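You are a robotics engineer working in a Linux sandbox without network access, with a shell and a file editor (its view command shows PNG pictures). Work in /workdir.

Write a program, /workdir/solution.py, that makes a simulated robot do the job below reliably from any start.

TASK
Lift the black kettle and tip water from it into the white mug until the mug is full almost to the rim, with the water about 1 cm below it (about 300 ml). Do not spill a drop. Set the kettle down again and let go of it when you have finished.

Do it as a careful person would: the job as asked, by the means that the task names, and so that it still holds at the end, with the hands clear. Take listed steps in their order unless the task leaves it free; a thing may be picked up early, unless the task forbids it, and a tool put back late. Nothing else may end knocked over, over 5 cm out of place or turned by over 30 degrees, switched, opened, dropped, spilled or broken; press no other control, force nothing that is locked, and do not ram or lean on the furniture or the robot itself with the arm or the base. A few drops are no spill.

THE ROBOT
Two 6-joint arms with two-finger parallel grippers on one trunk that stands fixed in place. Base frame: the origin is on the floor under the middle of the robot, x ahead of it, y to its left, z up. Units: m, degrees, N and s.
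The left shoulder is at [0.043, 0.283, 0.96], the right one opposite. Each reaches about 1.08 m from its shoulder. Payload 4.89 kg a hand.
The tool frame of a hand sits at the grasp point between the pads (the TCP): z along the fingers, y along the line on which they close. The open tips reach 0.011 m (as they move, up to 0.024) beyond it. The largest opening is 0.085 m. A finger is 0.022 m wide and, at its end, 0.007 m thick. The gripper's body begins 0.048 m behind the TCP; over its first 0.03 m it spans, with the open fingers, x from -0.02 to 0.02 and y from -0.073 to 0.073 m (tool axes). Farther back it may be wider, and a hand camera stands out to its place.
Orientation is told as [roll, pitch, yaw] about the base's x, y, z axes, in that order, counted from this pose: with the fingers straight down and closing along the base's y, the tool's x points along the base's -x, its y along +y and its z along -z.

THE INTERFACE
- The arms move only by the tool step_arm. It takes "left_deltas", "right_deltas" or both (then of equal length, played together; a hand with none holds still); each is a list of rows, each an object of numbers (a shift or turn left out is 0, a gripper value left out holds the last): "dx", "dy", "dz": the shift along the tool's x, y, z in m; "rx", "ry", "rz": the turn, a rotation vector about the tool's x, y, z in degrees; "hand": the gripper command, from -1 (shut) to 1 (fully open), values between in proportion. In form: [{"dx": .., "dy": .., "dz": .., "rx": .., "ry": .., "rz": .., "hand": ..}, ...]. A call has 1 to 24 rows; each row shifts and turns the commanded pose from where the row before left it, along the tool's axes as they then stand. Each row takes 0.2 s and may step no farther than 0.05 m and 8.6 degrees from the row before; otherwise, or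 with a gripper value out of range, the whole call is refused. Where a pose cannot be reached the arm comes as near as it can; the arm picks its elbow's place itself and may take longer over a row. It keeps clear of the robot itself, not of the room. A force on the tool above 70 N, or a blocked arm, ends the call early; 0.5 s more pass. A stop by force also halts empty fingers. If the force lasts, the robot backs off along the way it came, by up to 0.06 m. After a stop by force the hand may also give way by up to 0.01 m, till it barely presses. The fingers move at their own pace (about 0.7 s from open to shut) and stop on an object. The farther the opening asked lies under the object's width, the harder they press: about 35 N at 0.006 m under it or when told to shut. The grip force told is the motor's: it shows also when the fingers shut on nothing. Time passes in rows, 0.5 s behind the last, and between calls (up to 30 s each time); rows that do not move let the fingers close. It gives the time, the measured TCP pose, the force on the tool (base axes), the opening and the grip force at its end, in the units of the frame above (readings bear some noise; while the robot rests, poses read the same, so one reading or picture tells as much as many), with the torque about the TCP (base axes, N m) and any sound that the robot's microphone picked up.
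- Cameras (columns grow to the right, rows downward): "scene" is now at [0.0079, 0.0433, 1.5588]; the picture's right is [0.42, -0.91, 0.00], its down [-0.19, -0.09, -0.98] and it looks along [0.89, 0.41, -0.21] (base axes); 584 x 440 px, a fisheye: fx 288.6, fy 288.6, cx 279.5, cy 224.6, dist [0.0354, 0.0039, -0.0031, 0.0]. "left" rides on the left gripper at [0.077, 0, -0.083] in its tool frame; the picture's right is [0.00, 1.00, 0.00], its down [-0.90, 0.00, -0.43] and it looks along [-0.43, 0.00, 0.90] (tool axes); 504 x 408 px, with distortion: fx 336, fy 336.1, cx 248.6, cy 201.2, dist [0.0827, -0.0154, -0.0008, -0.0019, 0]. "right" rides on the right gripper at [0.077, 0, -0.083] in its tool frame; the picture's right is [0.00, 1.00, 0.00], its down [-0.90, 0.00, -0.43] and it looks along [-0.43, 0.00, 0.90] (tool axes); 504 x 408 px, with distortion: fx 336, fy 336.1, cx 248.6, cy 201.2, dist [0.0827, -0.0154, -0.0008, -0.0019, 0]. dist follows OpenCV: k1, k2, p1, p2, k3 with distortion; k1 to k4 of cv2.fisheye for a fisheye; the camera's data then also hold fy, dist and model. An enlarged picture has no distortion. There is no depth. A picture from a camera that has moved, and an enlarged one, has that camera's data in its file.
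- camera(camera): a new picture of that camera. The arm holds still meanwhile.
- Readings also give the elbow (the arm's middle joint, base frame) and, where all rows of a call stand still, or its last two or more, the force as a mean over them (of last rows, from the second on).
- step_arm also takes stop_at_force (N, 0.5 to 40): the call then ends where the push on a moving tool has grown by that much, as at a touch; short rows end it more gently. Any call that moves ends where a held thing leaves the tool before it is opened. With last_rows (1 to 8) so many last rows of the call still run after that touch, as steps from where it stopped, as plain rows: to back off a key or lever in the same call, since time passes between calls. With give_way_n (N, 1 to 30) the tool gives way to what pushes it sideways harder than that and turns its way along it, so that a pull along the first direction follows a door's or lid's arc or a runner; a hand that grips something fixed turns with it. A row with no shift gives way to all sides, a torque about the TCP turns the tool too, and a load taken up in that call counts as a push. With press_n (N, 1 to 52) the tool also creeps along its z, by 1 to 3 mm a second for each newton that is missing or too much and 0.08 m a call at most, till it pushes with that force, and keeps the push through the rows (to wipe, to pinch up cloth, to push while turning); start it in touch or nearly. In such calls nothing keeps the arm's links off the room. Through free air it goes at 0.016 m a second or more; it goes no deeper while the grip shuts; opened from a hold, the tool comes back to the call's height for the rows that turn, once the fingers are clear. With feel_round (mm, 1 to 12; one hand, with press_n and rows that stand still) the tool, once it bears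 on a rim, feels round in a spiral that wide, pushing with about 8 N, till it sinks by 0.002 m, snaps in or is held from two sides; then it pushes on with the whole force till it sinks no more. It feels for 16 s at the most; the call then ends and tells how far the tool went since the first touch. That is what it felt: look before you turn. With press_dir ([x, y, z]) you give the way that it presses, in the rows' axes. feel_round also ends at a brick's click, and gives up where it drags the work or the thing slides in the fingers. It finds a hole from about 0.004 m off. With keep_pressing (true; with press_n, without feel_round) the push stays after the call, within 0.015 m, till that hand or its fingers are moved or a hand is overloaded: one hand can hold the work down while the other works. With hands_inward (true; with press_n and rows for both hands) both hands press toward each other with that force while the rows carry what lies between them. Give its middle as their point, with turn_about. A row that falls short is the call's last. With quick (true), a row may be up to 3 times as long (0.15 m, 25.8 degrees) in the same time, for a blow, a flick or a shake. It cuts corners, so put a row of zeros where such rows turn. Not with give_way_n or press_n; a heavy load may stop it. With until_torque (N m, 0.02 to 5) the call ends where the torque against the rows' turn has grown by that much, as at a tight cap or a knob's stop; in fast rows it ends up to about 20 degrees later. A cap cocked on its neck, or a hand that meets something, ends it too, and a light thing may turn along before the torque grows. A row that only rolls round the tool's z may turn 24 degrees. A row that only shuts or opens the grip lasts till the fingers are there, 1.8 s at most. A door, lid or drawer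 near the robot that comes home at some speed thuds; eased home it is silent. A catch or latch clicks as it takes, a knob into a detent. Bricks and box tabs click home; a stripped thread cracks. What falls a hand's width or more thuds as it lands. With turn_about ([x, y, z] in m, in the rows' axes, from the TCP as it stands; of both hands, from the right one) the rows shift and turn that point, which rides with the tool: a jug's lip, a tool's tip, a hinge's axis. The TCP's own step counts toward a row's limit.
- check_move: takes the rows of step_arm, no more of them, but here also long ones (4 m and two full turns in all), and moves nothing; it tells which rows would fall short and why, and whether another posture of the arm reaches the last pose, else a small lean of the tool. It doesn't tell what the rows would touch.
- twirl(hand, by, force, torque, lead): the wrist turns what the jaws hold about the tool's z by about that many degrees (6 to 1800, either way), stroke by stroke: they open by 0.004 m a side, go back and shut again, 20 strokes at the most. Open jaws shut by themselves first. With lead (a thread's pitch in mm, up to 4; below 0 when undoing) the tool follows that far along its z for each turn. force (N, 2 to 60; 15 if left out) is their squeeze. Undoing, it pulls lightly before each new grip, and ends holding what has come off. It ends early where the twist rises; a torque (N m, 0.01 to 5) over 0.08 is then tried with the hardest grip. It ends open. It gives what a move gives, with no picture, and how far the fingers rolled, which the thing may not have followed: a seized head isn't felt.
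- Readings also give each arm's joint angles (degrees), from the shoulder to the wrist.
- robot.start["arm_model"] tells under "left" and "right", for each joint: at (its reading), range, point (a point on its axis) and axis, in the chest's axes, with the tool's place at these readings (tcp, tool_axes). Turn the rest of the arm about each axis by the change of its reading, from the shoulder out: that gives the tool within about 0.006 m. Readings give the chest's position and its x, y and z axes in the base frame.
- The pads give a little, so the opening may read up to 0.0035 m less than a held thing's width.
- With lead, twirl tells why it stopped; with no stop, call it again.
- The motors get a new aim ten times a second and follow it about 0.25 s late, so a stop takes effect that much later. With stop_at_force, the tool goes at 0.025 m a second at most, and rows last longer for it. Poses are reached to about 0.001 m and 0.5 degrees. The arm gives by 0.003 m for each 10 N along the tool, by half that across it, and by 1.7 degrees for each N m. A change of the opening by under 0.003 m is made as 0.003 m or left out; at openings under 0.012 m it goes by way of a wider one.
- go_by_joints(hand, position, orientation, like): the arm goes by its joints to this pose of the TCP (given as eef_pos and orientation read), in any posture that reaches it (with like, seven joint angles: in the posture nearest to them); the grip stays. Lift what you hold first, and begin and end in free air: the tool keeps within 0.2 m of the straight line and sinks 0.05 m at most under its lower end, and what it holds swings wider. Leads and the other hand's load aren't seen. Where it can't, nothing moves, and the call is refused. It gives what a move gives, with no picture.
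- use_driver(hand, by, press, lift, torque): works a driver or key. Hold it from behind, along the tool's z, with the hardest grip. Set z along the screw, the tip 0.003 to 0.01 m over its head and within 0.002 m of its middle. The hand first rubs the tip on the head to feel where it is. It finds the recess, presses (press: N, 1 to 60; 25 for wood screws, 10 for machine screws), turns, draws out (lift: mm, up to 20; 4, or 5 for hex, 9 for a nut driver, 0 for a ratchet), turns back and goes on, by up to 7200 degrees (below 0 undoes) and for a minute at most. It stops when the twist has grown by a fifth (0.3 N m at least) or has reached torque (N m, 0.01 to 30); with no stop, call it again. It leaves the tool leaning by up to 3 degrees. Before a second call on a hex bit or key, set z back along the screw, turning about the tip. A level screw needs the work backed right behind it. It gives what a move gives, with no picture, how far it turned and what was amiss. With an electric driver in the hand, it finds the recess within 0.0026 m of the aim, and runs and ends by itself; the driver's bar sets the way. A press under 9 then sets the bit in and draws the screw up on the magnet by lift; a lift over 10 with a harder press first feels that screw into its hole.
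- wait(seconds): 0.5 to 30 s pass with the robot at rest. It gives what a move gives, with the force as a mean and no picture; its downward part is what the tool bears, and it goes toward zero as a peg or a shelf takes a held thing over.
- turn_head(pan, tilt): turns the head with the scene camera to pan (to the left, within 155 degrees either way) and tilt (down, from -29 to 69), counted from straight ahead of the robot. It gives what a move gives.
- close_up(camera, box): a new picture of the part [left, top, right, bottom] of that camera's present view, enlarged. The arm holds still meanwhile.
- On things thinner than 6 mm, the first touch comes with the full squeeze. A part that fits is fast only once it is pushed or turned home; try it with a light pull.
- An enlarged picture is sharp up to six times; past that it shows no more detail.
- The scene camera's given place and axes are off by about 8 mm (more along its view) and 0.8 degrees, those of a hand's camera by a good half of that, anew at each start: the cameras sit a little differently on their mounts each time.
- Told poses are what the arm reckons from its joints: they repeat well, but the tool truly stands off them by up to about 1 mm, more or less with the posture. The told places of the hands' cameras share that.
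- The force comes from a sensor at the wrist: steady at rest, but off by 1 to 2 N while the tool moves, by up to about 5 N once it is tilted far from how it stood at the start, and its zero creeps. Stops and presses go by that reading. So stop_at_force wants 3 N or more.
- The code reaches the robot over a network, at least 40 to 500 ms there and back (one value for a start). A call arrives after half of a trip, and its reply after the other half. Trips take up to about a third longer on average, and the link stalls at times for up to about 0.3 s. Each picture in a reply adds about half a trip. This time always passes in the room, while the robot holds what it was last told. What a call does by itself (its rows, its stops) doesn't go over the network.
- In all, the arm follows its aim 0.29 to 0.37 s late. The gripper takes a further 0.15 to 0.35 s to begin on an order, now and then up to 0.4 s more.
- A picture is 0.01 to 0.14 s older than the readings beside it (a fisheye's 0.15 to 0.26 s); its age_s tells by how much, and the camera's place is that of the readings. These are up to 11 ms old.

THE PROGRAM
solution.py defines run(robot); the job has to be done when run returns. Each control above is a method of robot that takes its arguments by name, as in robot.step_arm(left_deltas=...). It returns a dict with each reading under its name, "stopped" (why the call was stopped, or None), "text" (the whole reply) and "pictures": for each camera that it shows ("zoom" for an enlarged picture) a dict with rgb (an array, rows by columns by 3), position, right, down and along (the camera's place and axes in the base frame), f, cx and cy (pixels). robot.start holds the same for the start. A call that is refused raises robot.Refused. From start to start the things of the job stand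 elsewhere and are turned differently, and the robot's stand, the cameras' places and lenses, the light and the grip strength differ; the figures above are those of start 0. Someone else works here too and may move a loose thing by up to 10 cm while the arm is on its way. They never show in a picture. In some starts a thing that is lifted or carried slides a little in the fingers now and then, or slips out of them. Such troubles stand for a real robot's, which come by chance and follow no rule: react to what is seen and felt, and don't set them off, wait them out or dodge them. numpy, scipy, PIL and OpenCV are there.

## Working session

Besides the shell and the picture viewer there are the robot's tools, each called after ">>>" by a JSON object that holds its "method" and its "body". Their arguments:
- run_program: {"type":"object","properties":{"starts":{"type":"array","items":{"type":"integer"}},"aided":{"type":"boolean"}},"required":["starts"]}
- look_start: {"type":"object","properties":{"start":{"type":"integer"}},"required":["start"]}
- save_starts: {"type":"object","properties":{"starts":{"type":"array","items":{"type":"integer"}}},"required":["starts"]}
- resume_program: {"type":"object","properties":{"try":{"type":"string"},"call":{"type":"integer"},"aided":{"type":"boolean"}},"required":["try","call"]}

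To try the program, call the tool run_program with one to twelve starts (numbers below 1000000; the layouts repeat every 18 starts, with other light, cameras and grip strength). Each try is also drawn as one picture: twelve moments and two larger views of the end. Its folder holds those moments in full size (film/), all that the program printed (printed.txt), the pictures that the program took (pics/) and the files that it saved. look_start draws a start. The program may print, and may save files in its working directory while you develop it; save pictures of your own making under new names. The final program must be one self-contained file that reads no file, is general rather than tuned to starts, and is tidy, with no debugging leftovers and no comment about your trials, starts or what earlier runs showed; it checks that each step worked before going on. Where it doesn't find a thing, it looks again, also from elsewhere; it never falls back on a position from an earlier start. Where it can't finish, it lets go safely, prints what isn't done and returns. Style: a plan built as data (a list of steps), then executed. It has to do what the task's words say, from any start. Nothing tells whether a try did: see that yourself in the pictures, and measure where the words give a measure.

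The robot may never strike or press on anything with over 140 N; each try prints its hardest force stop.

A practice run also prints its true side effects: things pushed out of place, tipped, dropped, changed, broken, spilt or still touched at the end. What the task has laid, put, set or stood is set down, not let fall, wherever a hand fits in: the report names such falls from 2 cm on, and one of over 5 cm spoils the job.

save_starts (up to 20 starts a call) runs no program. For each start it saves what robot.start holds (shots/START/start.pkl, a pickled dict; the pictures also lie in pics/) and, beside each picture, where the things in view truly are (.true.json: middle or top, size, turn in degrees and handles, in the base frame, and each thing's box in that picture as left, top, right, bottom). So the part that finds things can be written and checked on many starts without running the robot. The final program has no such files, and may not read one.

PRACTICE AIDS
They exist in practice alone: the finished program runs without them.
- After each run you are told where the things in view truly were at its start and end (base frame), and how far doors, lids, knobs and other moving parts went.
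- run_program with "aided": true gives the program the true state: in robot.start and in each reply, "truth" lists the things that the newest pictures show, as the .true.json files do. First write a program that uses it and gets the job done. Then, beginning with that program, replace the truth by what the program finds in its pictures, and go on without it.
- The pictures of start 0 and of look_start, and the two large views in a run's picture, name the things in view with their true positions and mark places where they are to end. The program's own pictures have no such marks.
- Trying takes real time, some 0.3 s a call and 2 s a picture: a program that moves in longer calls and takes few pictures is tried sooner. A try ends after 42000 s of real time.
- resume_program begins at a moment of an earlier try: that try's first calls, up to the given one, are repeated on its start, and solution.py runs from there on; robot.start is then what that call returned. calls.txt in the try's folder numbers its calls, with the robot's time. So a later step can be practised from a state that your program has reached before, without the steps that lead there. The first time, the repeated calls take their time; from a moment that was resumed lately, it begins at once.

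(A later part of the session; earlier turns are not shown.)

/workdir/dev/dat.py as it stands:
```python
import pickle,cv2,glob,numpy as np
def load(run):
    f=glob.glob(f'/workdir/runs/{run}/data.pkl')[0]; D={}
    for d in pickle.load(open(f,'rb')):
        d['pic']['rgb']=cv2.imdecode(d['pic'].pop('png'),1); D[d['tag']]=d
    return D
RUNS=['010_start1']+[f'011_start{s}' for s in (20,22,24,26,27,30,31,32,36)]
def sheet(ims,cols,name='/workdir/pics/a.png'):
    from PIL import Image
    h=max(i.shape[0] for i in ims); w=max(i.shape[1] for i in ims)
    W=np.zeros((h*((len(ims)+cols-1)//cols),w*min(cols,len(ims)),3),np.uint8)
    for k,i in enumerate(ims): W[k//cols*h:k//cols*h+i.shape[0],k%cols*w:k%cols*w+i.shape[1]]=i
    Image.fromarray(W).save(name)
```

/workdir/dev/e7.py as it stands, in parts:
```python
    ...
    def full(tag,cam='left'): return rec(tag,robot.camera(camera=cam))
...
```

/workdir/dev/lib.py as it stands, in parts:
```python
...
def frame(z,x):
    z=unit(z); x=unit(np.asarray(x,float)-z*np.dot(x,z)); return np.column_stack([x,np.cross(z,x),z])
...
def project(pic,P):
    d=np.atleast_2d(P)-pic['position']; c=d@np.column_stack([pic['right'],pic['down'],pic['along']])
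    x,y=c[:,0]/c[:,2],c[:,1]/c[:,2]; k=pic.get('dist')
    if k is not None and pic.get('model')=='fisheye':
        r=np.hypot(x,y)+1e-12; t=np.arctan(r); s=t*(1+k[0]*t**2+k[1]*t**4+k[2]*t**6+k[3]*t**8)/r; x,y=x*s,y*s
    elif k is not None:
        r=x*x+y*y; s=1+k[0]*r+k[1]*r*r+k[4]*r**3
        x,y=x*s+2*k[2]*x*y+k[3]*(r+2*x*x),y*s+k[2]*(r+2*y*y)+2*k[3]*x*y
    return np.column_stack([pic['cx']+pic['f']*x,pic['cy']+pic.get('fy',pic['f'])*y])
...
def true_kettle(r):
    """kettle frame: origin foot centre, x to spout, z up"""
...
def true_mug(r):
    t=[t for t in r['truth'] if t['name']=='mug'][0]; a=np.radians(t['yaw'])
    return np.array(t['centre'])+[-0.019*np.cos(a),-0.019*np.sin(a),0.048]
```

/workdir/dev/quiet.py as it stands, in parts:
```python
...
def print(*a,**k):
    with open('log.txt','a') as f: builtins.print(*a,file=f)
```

View /workdir/pics/a.png

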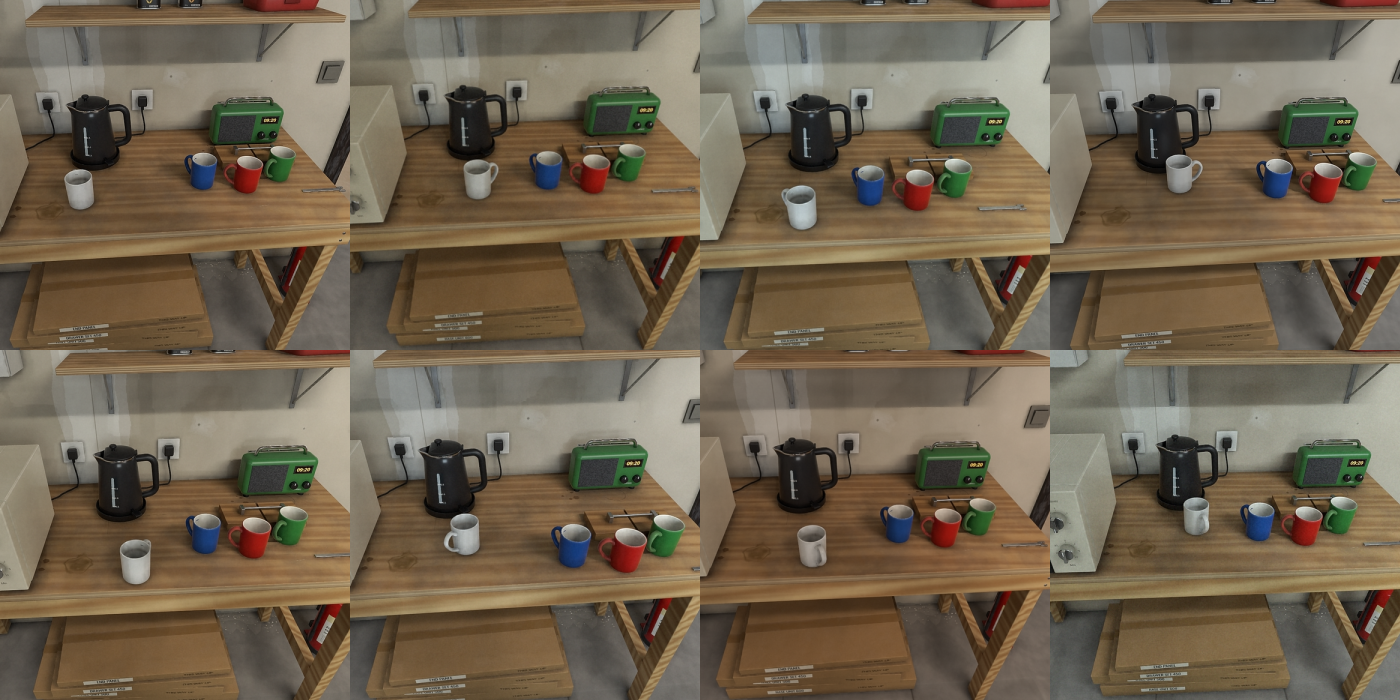

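```bash
cd /workdir/dev
cat > part1.py <<'EOF'
# ---------------------------------------------------------------- geometry

UP = np.array([0.0, 0.0, 1.0])
FINGERS_DOWN = np.diag([-1.0, 1.0, -1.0])


def unit(v):
    return np.asarray(v, float) / np.linalg.norm(v)


def turn(vector_deg):
    """Rotation matrix of a rotation vector given in degrees."""
    return cv2.Rodrigues(np.radians(np.asarray(vector_deg, float)))[0]


def turn_vector(rotation):
    return np.degrees(Rotation.from_matrix(rotation).as_rotvec())


def yaw_pitch(yaw, pitch):
    """Axes whose x points to the compass angle yaw and dips by pitch."""
    return turn([0, 0, yaw]) @ turn([0, pitch, 0])


def heading(yaw, pitch=0.0):
    return yaw_pitch(yaw, pitch)[:, 0]


def pose(position=(0, 0, 0), axes=np.eye(3)):
    matrix = np.eye(4)
    matrix[:3, :3], matrix[:3, 3] = axes, position
    return matrix


def place(frame, points):
    return np.asarray(points, float) @ frame[:3, :3].T + frame[:3, 3]


def shifted(frame, shift):
    return pose(shift) @ frame


def nudged(frame, change, pivot=(0, 0, 0)):
    """The frame shifted by change[:3] and turned by change[3:] about pivot, in its own axes."""
    axes = turn(change[3:6])
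    return frame @ pose(change[:3] + pivot - axes @ pivot, axes)


def distance(a, b):
    return float(np.linalg.norm(a[:3, 3] - b[:3, 3]))


def angle(a, b):
    return float(np.linalg.norm(turn_vector(a[:3, :3].T @ b[:3, :3])))


def yaw_of(frame):
    return float(np.degrees(np.arctan2(-frame[0, 1], frame[1, 1])))


def tilt_of(frame):
    return float(np.degrees(np.arccos(np.clip(frame[2, 2], -1, 1))))


def lathe(profile, x=0.0, count=64):
    """Points on a surface of revolution about z, from (radius, height) pairs."""
    a = np.linspace(0, 2 * np.pi, count, endpoint=False)
    return np.vstack([np.column_stack([x + r * np.cos(a), r * np.sin(a), np.full(count, z)])
                      for r, z in profile])


def tube(path, half_width, half_depth):
    """Convex pieces of a tube of elliptic section along a path of (x, z) points."""
    path = np.array([(x, 0, z) for x, z in path])
    a = np.linspace(0, 2 * np.pi, 24, endpoint=False)[:, None]
    rings = [centre + half_width * np.cos(a) * np.cross([0, 1, 0], unit(along))
             + half_depth * np.sin(a) * [0, 1, 0]
             for centre, along in zip(path, np.gradient(path, axis=0))]
    return [np.vstack(pair) for pair in zip(rings, rings[1:])]


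def box(low, high):
    return np.array(list(itertools.product(*zip(low, high))), float)


EOF
cat > part3.py <<'EOF'
# ---------------------------------------------------------------- vision

class Picture:
    """An enlarged (undistorted) picture with the pose of its camera."""

    def __init__(self, data):
        self.rgb = np.asarray(data["rgb"], np.float32)
        axes = np.column_stack([data["right"], data["down"], data["along"]])
        self.told = pose(data["position"], Rotation.from_matrix(axes).as_matrix())
        self.camera = self.told
        self.f, self.centre = float(data["f"]), np.array([data["cx"], data["cy"]], float)
        self.size = np.array(self.rgb.shape[1::-1])
        self.hidden = np.zeros(self.rgb.shape[:2], np.uint8)
        self.layers = {}

    def pixels(self, points, frame=np.eye(4)):
        return self.project(place(np.linalg.inv(self.camera) @ frame, points))

    def project(self, seen):
        return self.centre + self.f * seen[..., :2] / np.maximum(seen[..., 2:], 0.02)

    def hide(self, parts, frame):
        """Marks where the convex parts stand as of no use for measuring."""
        for part in parts:
            corners = np.clip(self.pixels(part, frame), -1e4, 1e4).astype(np.int32)
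            cv2.fillConvexPoly(self.hidden, cv2.convexHull(corners), 1)

    def usable(self, pixels):
        inside = np.all((pixels > 3) & (pixels < self.size - 4), axis=-1)
        at = np.clip(np.round(pixels), 0, self.size - 1).astype(int)
        return inside & (self.hidden[at[..., 1], at[..., 0]] == 0)

    def layer(self, look, blur):
        """A grey picture in which things of that look are bright, in units of the mean brightness."""
        key = (look, round(blur, 1))
        if key not in self.layers:
            grey = self.rgb.min(axis=2) if look == "white" else -self.rgb.max(axis=2)
            self.layers[key] = cv2.GaussianBlur(grey / max(self.rgb.mean(), 20.0), (0, 0), key[1])
        return self.layers[key]


def sample(image, pixels):
    flat = pixels.reshape(-1, pixels.shape[-2], 2).astype(np.float32)
    values = cv2.remap(image, flat, None, cv2.INTER_LINEAR, borderMode=cv2.BORDER_REPLICATE)
    return values.reshape(pixels.shape[:-1] + image.shape[2:])


def outline(picture, shape, seen_from):
    """Points on the shape's silhouette (its own frame) and their outward normals in the picture."""
    scale = picture.f / seen_from[2, 3]
    points, normals, owners = [], [], []
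    cover = np.zeros(picture.hidden.shape, np.uint8)
    for part in shape.parts:
        flat = picture.project(place(seen_from, part)).astype(np.float32)
        hull = cv2.convexHull(flat, returnPoints=False).ravel()
        cv2.fillConvexPoly(cover, np.round(np.clip(flat[hull], -1e4, 1e4)).astype(np.int32), 1)
        loop = np.append(hull, hull[0])
        sides = np.diff(flat[loop], axis=0)
        run = np.append(0, np.cumsum(np.linalg.norm(sides, axis=1)))
        stops = np.arange(0.5, run[-1] / (shape.spacing * scale)) * shape.spacing * scale
        side = sides[np.searchsorted(run, stops).clip(1, len(sides)) - 1]
        points.append(np.column_stack([np.interp(stops, run, c) for c in part[loop].T]))
        normals.append(side[:, ::-1] * [1, -1] / np.linalg.norm(side, axis=1, keepdims=True))
    points, normals = np.vstack(points), np.vstack(normals)
    flat = picture.project(place(seen_from, points))
    beyond = np.clip(np.round(flat + 2.5 * normals), 0, picture.size - 1).astype(int)
    keep = picture.usable(flat) & (cover[beyond[:, 1], beyond[:, 0]] == 0)
    return points[keep], normals[keep]


def find_edges(picture, shape, seen_from, reach):
    """Looks within reach (m) across the silhouette for the shape's edge."""
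    points, normals = outline(picture, shape, seen_from)
    if not len(points):
        return points, normals, normals, np.zeros(0)
    scale = picture.f / seen_from[2, 3]
    flat = picture.project(place(seen_from, points))
    steps = np.arange(-np.ceil(reach * scale) - 3, np.ceil(reach * scale) + 4)
    lines = flat[:, None] + steps[:, None] * normals[:, None]
    along = normals[:, None, ::-1] * [-1, 1]
    grey = picture.layer(shape.look, 1.0)
    profile = np.mean([sample(grey, lines + k * along) for k in (-3, -1.5, 0, 1.5, 3)], axis=0)
    drop, steps = profile[:, :-4] - profile[:, 4:], steps[2:-2]
    best = (drop.clip(0) ** 0.5 * np.exp(-0.5 * (steps / steps[-1]) ** 2)).argmax(axis=1)
    best, rows = best.clip(1, len(steps) - 2), np.arange(len(points))
    for _ in range(2):
        best = (best + np.sign(drop[rows, best + 1] - drop[rows, best - 1]).astype(int)
                * (np.maximum(drop[rows, best + 1], drop[rows, best - 1]) > drop[rows, best])
                ).clip(1, len(steps) - 2)
    before, peak, after = (drop[rows, best + k] for k in (-1, 0, 1))
    offset = steps[best] + np.clip(0.5 * (after - before) / np.maximum(2 * peak - before - after, 1e-6), -1, 1)
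    strength = np.clip((peak - 0.05) / 0.15, 0, 1) * (peak >= np.maximum(before, after))
    return points, normals / scale, flat + offset[:, None] * normals, strength


def fit(sightings, start, spread, reaches=(0.008, 0.005, 0.003, 0.002)):
    """Adjusts parameters until the shapes' silhouettes lie on the pictures' edges.

    sightings(parameters) lists (picture, shape, pose of the shape in the camera); spread is the
    expected size of each parameter. Returns the parameters and, for each sighting, the share of
    its silhouette that lies on an edge.
    """
    x, spread = np.array(start, float) / spread, np.asarray(spread, float)
    for reach in reaches:
        edges = [find_edges(*sighting, reach) for sighting in sightings(x * spread)]
        strength = np.concatenate([e[3] for e in edges])

        def misses(values):
            return [np.sum((picture.project(place(seen_from, points)) - found) * normals, axis=1)
                    for (picture, _, seen_from), (points, normals, found, _)
                    in zip(sightings(values * spread), edges)]

        miss = np.concatenate(misses(x))
        slope = np.column_stack([(np.concatenate(misses(x + d)) - miss) / 0.01
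                                 for d in 0.01 * np.eye(len(x))])
        step = np.zeros(len(x))
        for width in reach * np.array([0.6, 0.4, 0.3, 0.25]):
            weight = strength / (1 + ((miss + slope @ step) / width) ** 2) ** 2 / EDGE_NOISE ** 2
            step = -np.linalg.solve(slope.T @ (slope * weight[:, None]) + np.eye(len(x)),
                                    slope.T @ (weight * miss) + x)
        x = x + step
    support = [float(np.sum(e[3] * (np.abs(m) < 0.001)) / max(len(m), 40))
               for e, m in zip(edges, misses(x))]
    return x * spread, support


def track(pictures, shape, guess, spread, pivot=np.zeros(3)):
    """The pose of a shape that stands within about twice the spread of the guess, and its support."""
    spread = np.maximum(spread, 1e-6)

    def sightings(change):
        return [(p, shape, np.linalg.inv(p.camera) @ nudged(guess, change, pivot)) for p in pictures]

    changes = np.random.default_rng(0).normal(size=(2500, 6)) * spread
    changes[0] = 0
    turns = Rotation.from_rotvec(np.radians(changes[:, 3:])).as_matrix()
    scores = np.zeros(len(changes))
    for picture, _, seen_from in sightings(np.zeros(6)):
        points, normals = (a[::2] for a in outline(picture, shape, seen_from))
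        if len(points):
            moved = (points - pivot) @ turns.transpose(0, 2, 1) + pivot + changes[:, None, :3]
            flat = picture.project(place(seen_from, moved))
            width = 0.004 * picture.f / seen_from[2, 3]
            grey = picture.layer(shape.look, width / 2)
            drop = sample(grey, flat - width * normals) - sample(grey, flat + width * normals)
            scores += np.clip(drop, -0.2, 0.4).mean(axis=1)
    fits = [fit(sightings, changes[i], spread) for i in [0, *np.argsort(-scores)[:3]]]
    change, support = max(fits, key=lambda f: np.mean(f[1]))
    return nudged(guess, change, pivot), float(np.mean(support))


def upright_things(picture, grey, radius, height, least):
    """Places on the bench where an upright cylinder stands out in grey, the clearest first."""
    grid = np.stack(np.meshgrid(np.arange(0.45, 1.2, 0.008), np.arange(-0.7, 0.6, 0.008),
                                [BENCH]), axis=-1).reshape(-1, 1, 3)
    toward = (picture.camera[:3, 3] - grid) * [1, 1, 0]
    toward /= np.linalg.norm(toward, axis=-1, keepdims=True)
    across = np.cross(UP, toward)

    def patch(fronts, sides, heights):
        front, side, up = np.array(list(itertools.product(fronts, sides, heights))).T[..., None]
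        flat = picture.pixels(grid + radius * (front * toward + side * across) + height * up * UP)
        return np.where(picture.usable(flat).all(axis=1), sample(grey, flat).mean(axis=1), np.nan)

    inside = patch([0.75], [-0.65, 0, 0.65], [0.08, 0.35, 0.6, 0.85])
    around = np.array([patch([0], [-1.35], [0.05, 0.3, 0.55]), patch([0], [1.35], [0.05, 0.3, 0.55]),
                       patch([1.5], [-0.6, 0, 0.6], [0])])
    score = np.nan_to_num(inside - 0.5 * (around.mean(axis=0) + around.max(axis=0)), nan=-1.0)
    found = []
    while score.max() > least:
        found.append(grid[score.argmax(), 0])
        score[np.linalg.norm(grid[:, 0] - found[-1], axis=1) < 0.08] = -1
    return found


EOF
cat > vtest.py <<'EOF'
import numpy as np, cv2, itertools, pickle, time
from scipy.spatial.transform import Rotation
from collections import namedtuple
import lib
from dat import *
np.set_printoptions(precision=4,suppress=True,linewidth=160)
exec(open('part1.py').read())
Shape=namedtuple('Shape','parts look spacing'); EDGE_NOISE=0.0012; BENCH=0.88
exec(open('part3.py').read())
def tk(d):
    K=lib.true_kettle(d); return None if K is None else pose(*K)
def tm(d): return pose(lib.true_mug(d)-0.095*UP)
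def draw(p,shape,T,gamma=0.7,im=None,col=(0,255,0)):
    if im is None: im=(255*(p.rgb/255)**gamma).astype(np.uint8); im[p.hidden>0,2]=200
    pts,n=outline(p,shape,np.linalg.inv(p.camera)@T)
    for u in p.pixels(pts,T): cv2.circle(im,(int(round(u[0]*16)),int(round(u[1]*16))),12,col,-1,cv2.LINE_AA,4)
    return im
EOF
cat > v1.py <<'EOF'
exec(open('vtest.py').read())
KET=Shape([lathe([(0.070,0),(0.076,0.006),(0.078,0.025),(0.0605,0.193)]),
  np.array([[0.078,0.003,0.196],[0.078,-0.003,0.196],[0.052,0.032,0.196],[0.052,-0.032,0.196],[0.0655,0,0.158]]),
  lathe([(0.011,0.218),(0.012,0.223),(0.009,0.227)],x=0.012,count=24)]+
  tube([(-0.06,0.179),(-0.08,0.180),(-0.098,0.1805),(-0.112,0.174),(-0.1205,0.162),(-0.122,0.148),(-0.124,0.11),(-0.126,0.076),(-0.122,0.060),(-0.112,0.050),(-0.098,0.0455),(-0.075,0.041)],0.0112,0.012),'black',0.004)
MUG=Shape([lathe([(0.034,0),(0.0385,0.005),(0.039,0.0935),(0.038,0.095)])],'white',0.003)
ims=[]
for r,t in [('011_start27','v3k'),('011_start27','up'),('011_start27','p1k'),('011_start36','p0k')]:
    d=load(r)[t]; p=Picture(d['pic']); t0=time.time()
    T,s=track([p],KET,tk(d),[0.005]*3+[1]*3,np.array([0,0,0.1])); print(r,t,s,T[:3,3]-tk(d)[:3,3],angle(T,tk(d)),time.time()-t0)
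    ims.append(cv2.resize(draw(p,KET,T)[::-1,::-1],None,fx=1.4,fy=1.4,interpolation=cv2.INTER_CUBIC))
sheet(ims,2)
EOF
python3 v1.py
```

```text
011_start27 v3k 0.4226461946964264 [-0.0124  0.0037  0.0075] 2.803069738899139 0.08734917640686035
011_start27 up 0.5276782512664795 [-0.0054 -0.0033  0.0043] 1.2863778914734125 0.0873420238494873
011_start27 p1k 0.8858672976493835 [-0.0028 -0.0042  0.003 ] 2.1797336055420153 0.06706571578979492
011_start36 p0k 0.44059115648269653 [-0.007  -0.0015  0.007 ] 1.7790871600237017 0.08931159973144531
```

View /workdir/pics/a.png

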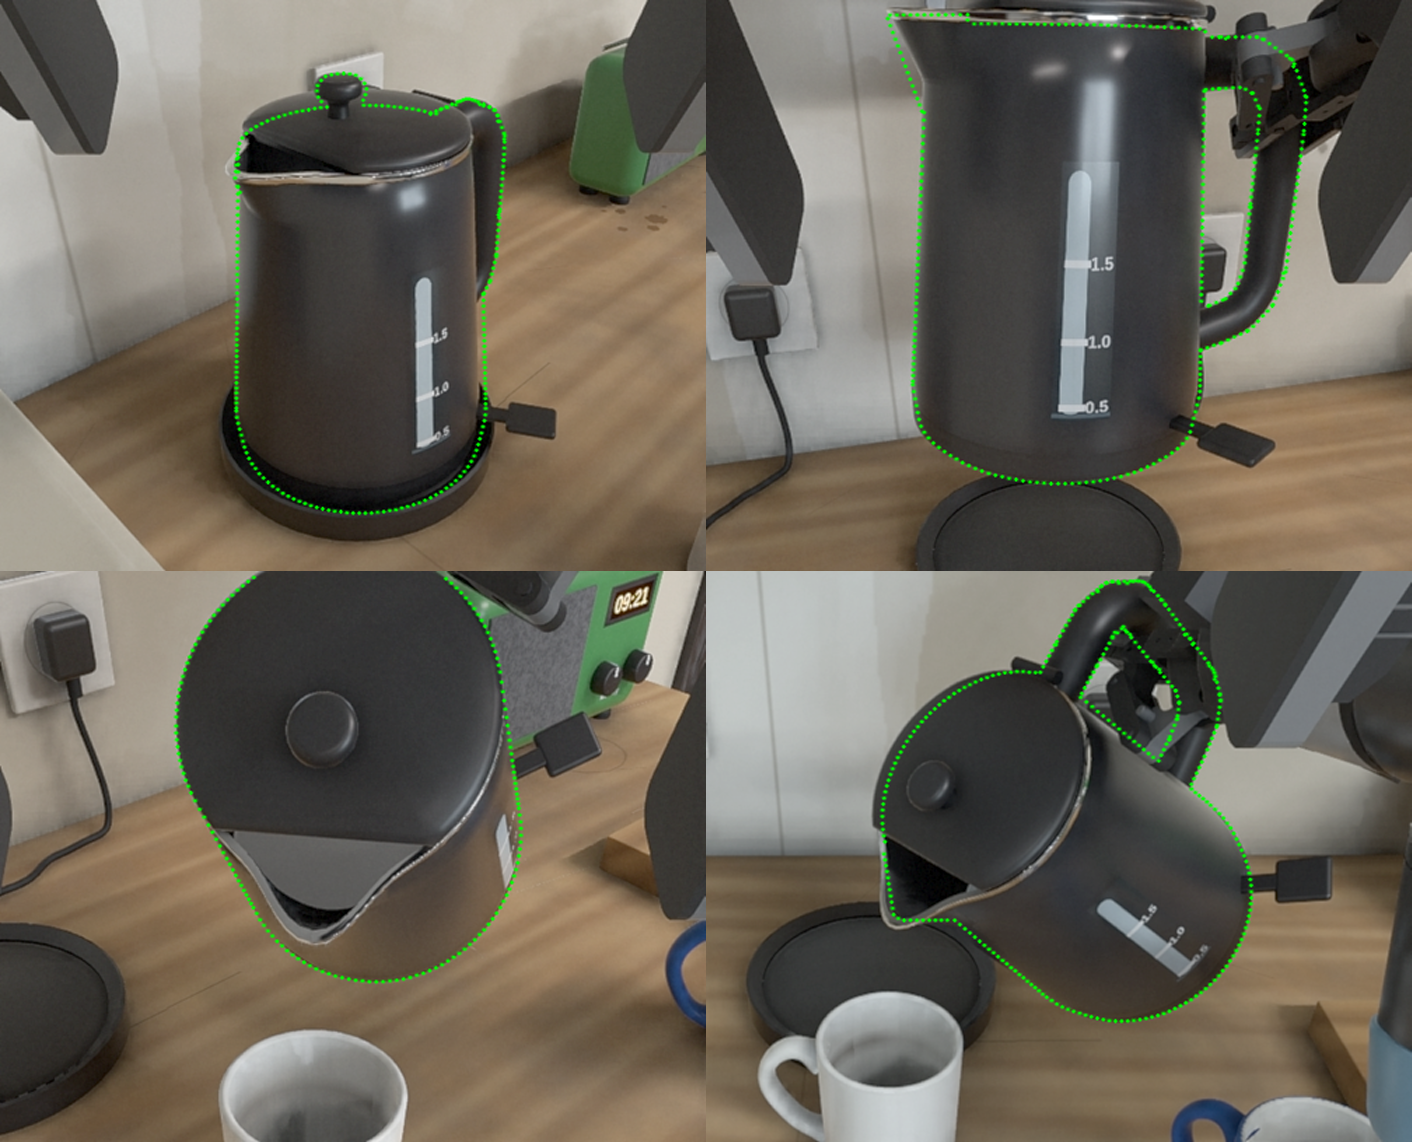

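```bash
cd /workdir; ls; ls dev; cat dev/lib.py
```

```text
dev
pics
runs
shots
solution.py
start0
base.py
dat.py
e1.py
e2.py
e3.py
e4.py
e5.py
e6.py
e7.py
k1.py
k2.py
lib.py
m1.py
mk.sh
p1.py
part1.py
part3.py
plan.py
quiet.py
show.py
v1.py
vtest.py
import numpy as np, cv2, pickle, time
from scipy.spatial.transform import Rotation as Rot
np.set_printoptions(precision=4,suppress=True,linewidth=160)
HOME_AXES = np.diag([-1.0, 1.0, -1.0])
UP=np.array([0,0,1.])
def unit(v):
    v=np.asarray(v,float); return v/np.linalg.norm(v)
def axes_of(o): return Rot.from_euler('xyz',o,degrees=True).as_matrix()@HOME_AXES
def angles_of(R): return Rot.from_matrix(R@HOME_AXES).as_euler('xyz',degrees=True)
def rot(axis,deg): return Rot.from_rotvec(unit(axis)*np.radians(deg)).as_matrix()
def frame(z,x):
    z=unit(z); x=unit(np.asarray(x,float)-z*np.dot(x,z)); return np.column_stack([x,np.cross(z,x),z])
def heading(yaw,pitch): return rot(UP,yaw)@rot([0,1,0],pitch)@np.array([1.,0,0])
CAM_AT=np.array([0.077,0,-0.083]); CAM_AXES=np.column_stack([[0,1,0],unit([-0.9024,0,-0.431]),unit([-0.431,0,0.9024])])
def aim(eye,target,down):
    al=unit(np.asarray(target)-eye); dn=unit(np.asarray(down,float)-al*np.dot(down,al))
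    R=np.column_stack([np.cross(dn,al),dn,al])@CAM_AXES.T
    return np.asarray(eye)-R@CAM_AT,R
def project(pic,P):
    d=np.atleast_2d(P)-pic['position']; c=d@np.column_stack([pic['right'],pic['down'],pic['along']])
    x,y=c[:,0]/c[:,2],c[:,1]/c[:,2]; k=pic.get('dist')
    if k is not None and pic.get('model')=='fisheye':
        r=np.hypot(x,y)+1e-12; t=np.arctan(r); s=t*(1+k[0]*t**2+k[1]*t**4+k[2]*t**6+k[3]*t**8)/r; x,y=x*s,y*s
    elif k is not None:
        r=x*x+y*y; s=1+k[0]*r+k[1]*r*r+k[4]*r**3
        x,y=x*s+2*k[2]*x*y+k[3]*(r+2*x*x),y*s+k[2]*(r+2*y*y)+2*k[3]*x*y
    return np.column_stack([pic['cx']+pic['f']*x,pic['cy']+pic.get('fy',pic['f'])*y])
class Bot:
    def __init__(s,robot):
        s.r=robot; s.last=robot.start; s.cmd={}; s.log=[]
        for h in('left','right'): s.sync(h)
    def pose(s,h): return np.array(s.last[h+'_eef_pos']),axes_of(s.last[h+'_orientation'])
    def sync(s,h): s.cmd[h]=s.pose(h)
    def rows(s,h,poses,grip=None):
        p,R=s.cmd[h]; out=[]
        for p2,R2 in poses:
            d=R.T@(p2-p); v=np.degrees(Rot.from_matrix(R.T@R2).as_rotvec())
            row=dict(zip(('dx','dy','dz','rx','ry','rz'),map(float,np.r_[d,v])))
            if grip is not None: row['hand']=grip
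            out.append(row); p,R=p2,R2
        return out
    def line(s,h,p2,R2=None,step=0.03,turn=6,start=None):
        p,R=start or s.cmd[h]; p2=np.asarray(p2,float); R2=R if R2 is None else R2
        v=Rot.from_matrix(R2@R.T).as_rotvec()
        n=max(1,int(np.ceil(max(np.linalg.norm(p2-p)/step,np.degrees(np.linalg.norm(v))/turn))))
        return [(p+(p2-p)*i/n,Rot.from_rotvec(v*i/n).as_matrix()@R) for i in range(1,n+1)]
    def play(s,h,poses,grip=None,**kw):
        for i in range(0,len(poses),24):
            part=poses[i:i+24]
            s.last=s.r.step_arm(**{h+'_deltas':s.rows(h,part,grip)},**kw); s.cmd[h]=part[-1]
            if s.last['stopped']:
                print('STOPPED',s.last['stopped']); s.sync(h); break
        return s.last
    def move(s,h,p,R=None,grip=None,step=0.03,turn=6,**kw): return s.play(h,s.line(h,p,R,step,turn),grip,**kw)
    def grip(s,h,g,n=1): return s.play(h,[s.cmd[h]]*n,g)
    def say(s,h,tag=''):
        p,R=s.pose(h); L=s.last
        print(tag,'t',L['t'],'p',p,'err',p-s.cmd[h][0],'rerr',np.degrees(Rot.from_matrix(R@s.cmd[h][1].T).as_rotvec()).round(2),'q',L[h+'_joint angles'],'F',L[h+'_ft_force'],'T',L[h+'_torque'],'w',L[h+'_gripper_width'],L[h+'_grip_force'])
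    def keep(s,name,reply):
        pickle.dump(reply,open(name+'.pkl','wb')); return reply
    def zoom(s,name,cam,pic,P,half):
        c=project(pic,P)[0]
        return s.keep(name,s.r.close_up(camera=cam,box=[int(c[0]-half),int(c[1]-half),int(c[0]+half),int(c[1]+half)]))
def rays(pic,uv):
    uv=np.atleast_2d(np.asarray(uv,float)); x=(uv[:,0]-pic['cx'])/pic['f']; y=(uv[:,1]-pic['cy'])/pic.get('fy',pic['f'])
    k=pic.get('dist'); xy=np.column_stack([x,y])[:,None]
    if k is not None and pic.get('model')=='fisheye': xy=cv2.fisheye.undistortPoints(xy,np.eye(3),np.asarray(k,float))
    elif k is not None: xy=cv2.undistortPoints(xy,np.eye(3),np.asarray(k,float))
    d=np.column_stack([xy[:,0],np.ones(len(uv))])@np.array([pic['right'],pic['down'],pic['along']])
    return d/np.linalg.norm(d,axis=1)[:,None]
def on_plane(pic,uv,p0,n):
    d=rays(pic,uv); t=((np.asarray(p0)-pic['position'])@n)/(d@n); return pic['position']+d*t[:,None]
KPTS={('kettle','centre'):[-0.031,0,0.098],('kettle','handles'):[-0.125,0,0.113],('kettle lid','pivot'):[-0.062,0,0.199],('kettle lid','handles'):[0.013,0,0.222],('kettle lid','centre'):[-0.003,0,0.199],('kettle switch','pivot'):[-0.036,0.063,0.022],('kettle switch','centre'):[-0.055,0.097,0.022]}
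def true_kettle(r):
    """kettle frame: origin foot centre, x to spout, z up"""
    A=[];B=[];tr=r.get('truth',[]); k=None
    for t in tr:
        if t['name']=='kettle': k=t
        for (n,f),q in KPTS.items():
            if t['name']==n and f in t: A.append(q); B.append(t[f][0] if f=='handles' else t[f])
    if len(A)<4:
        if k is None: return None
        R=rot(UP,k['yaw']+180)@rot([0,1,0],k['tilt']); return np.array(k['centre'])-R@[-0.031,0,0.098],R
    A=np.array(A);B=np.array(B)
    R=Rot.align_vectors(B-B.mean(0),A-A.mean(0))[0].as_matrix()
    return B.mean(0)-R@A.mean(0),R
def kdesc(K):
    if K is None: return 'None'
    p,R=K; y,t,ro=Rot.from_matrix(R).as_euler('ZYX',degrees=True)
    return 'foot %s yaw %.1f tip %.1f roll %.1f lip %s'%(p.round(4),y,t,ro,(p+R@[0.078,0,0.196]).round(4))
LIP=np.array([0.078,0,0.196])
def kaxes(yaw,tip): return rot(UP,yaw)@rot([0,1,0],tip)
def true_mug(r):
    t=[t for t in r['truth'] if t['name']=='mug'][0]; a=np.radians(t['yaw'])
    return np.array(t['centre'])+[-0.019*np.cos(a),-0.019*np.sin(a),0.048]
```

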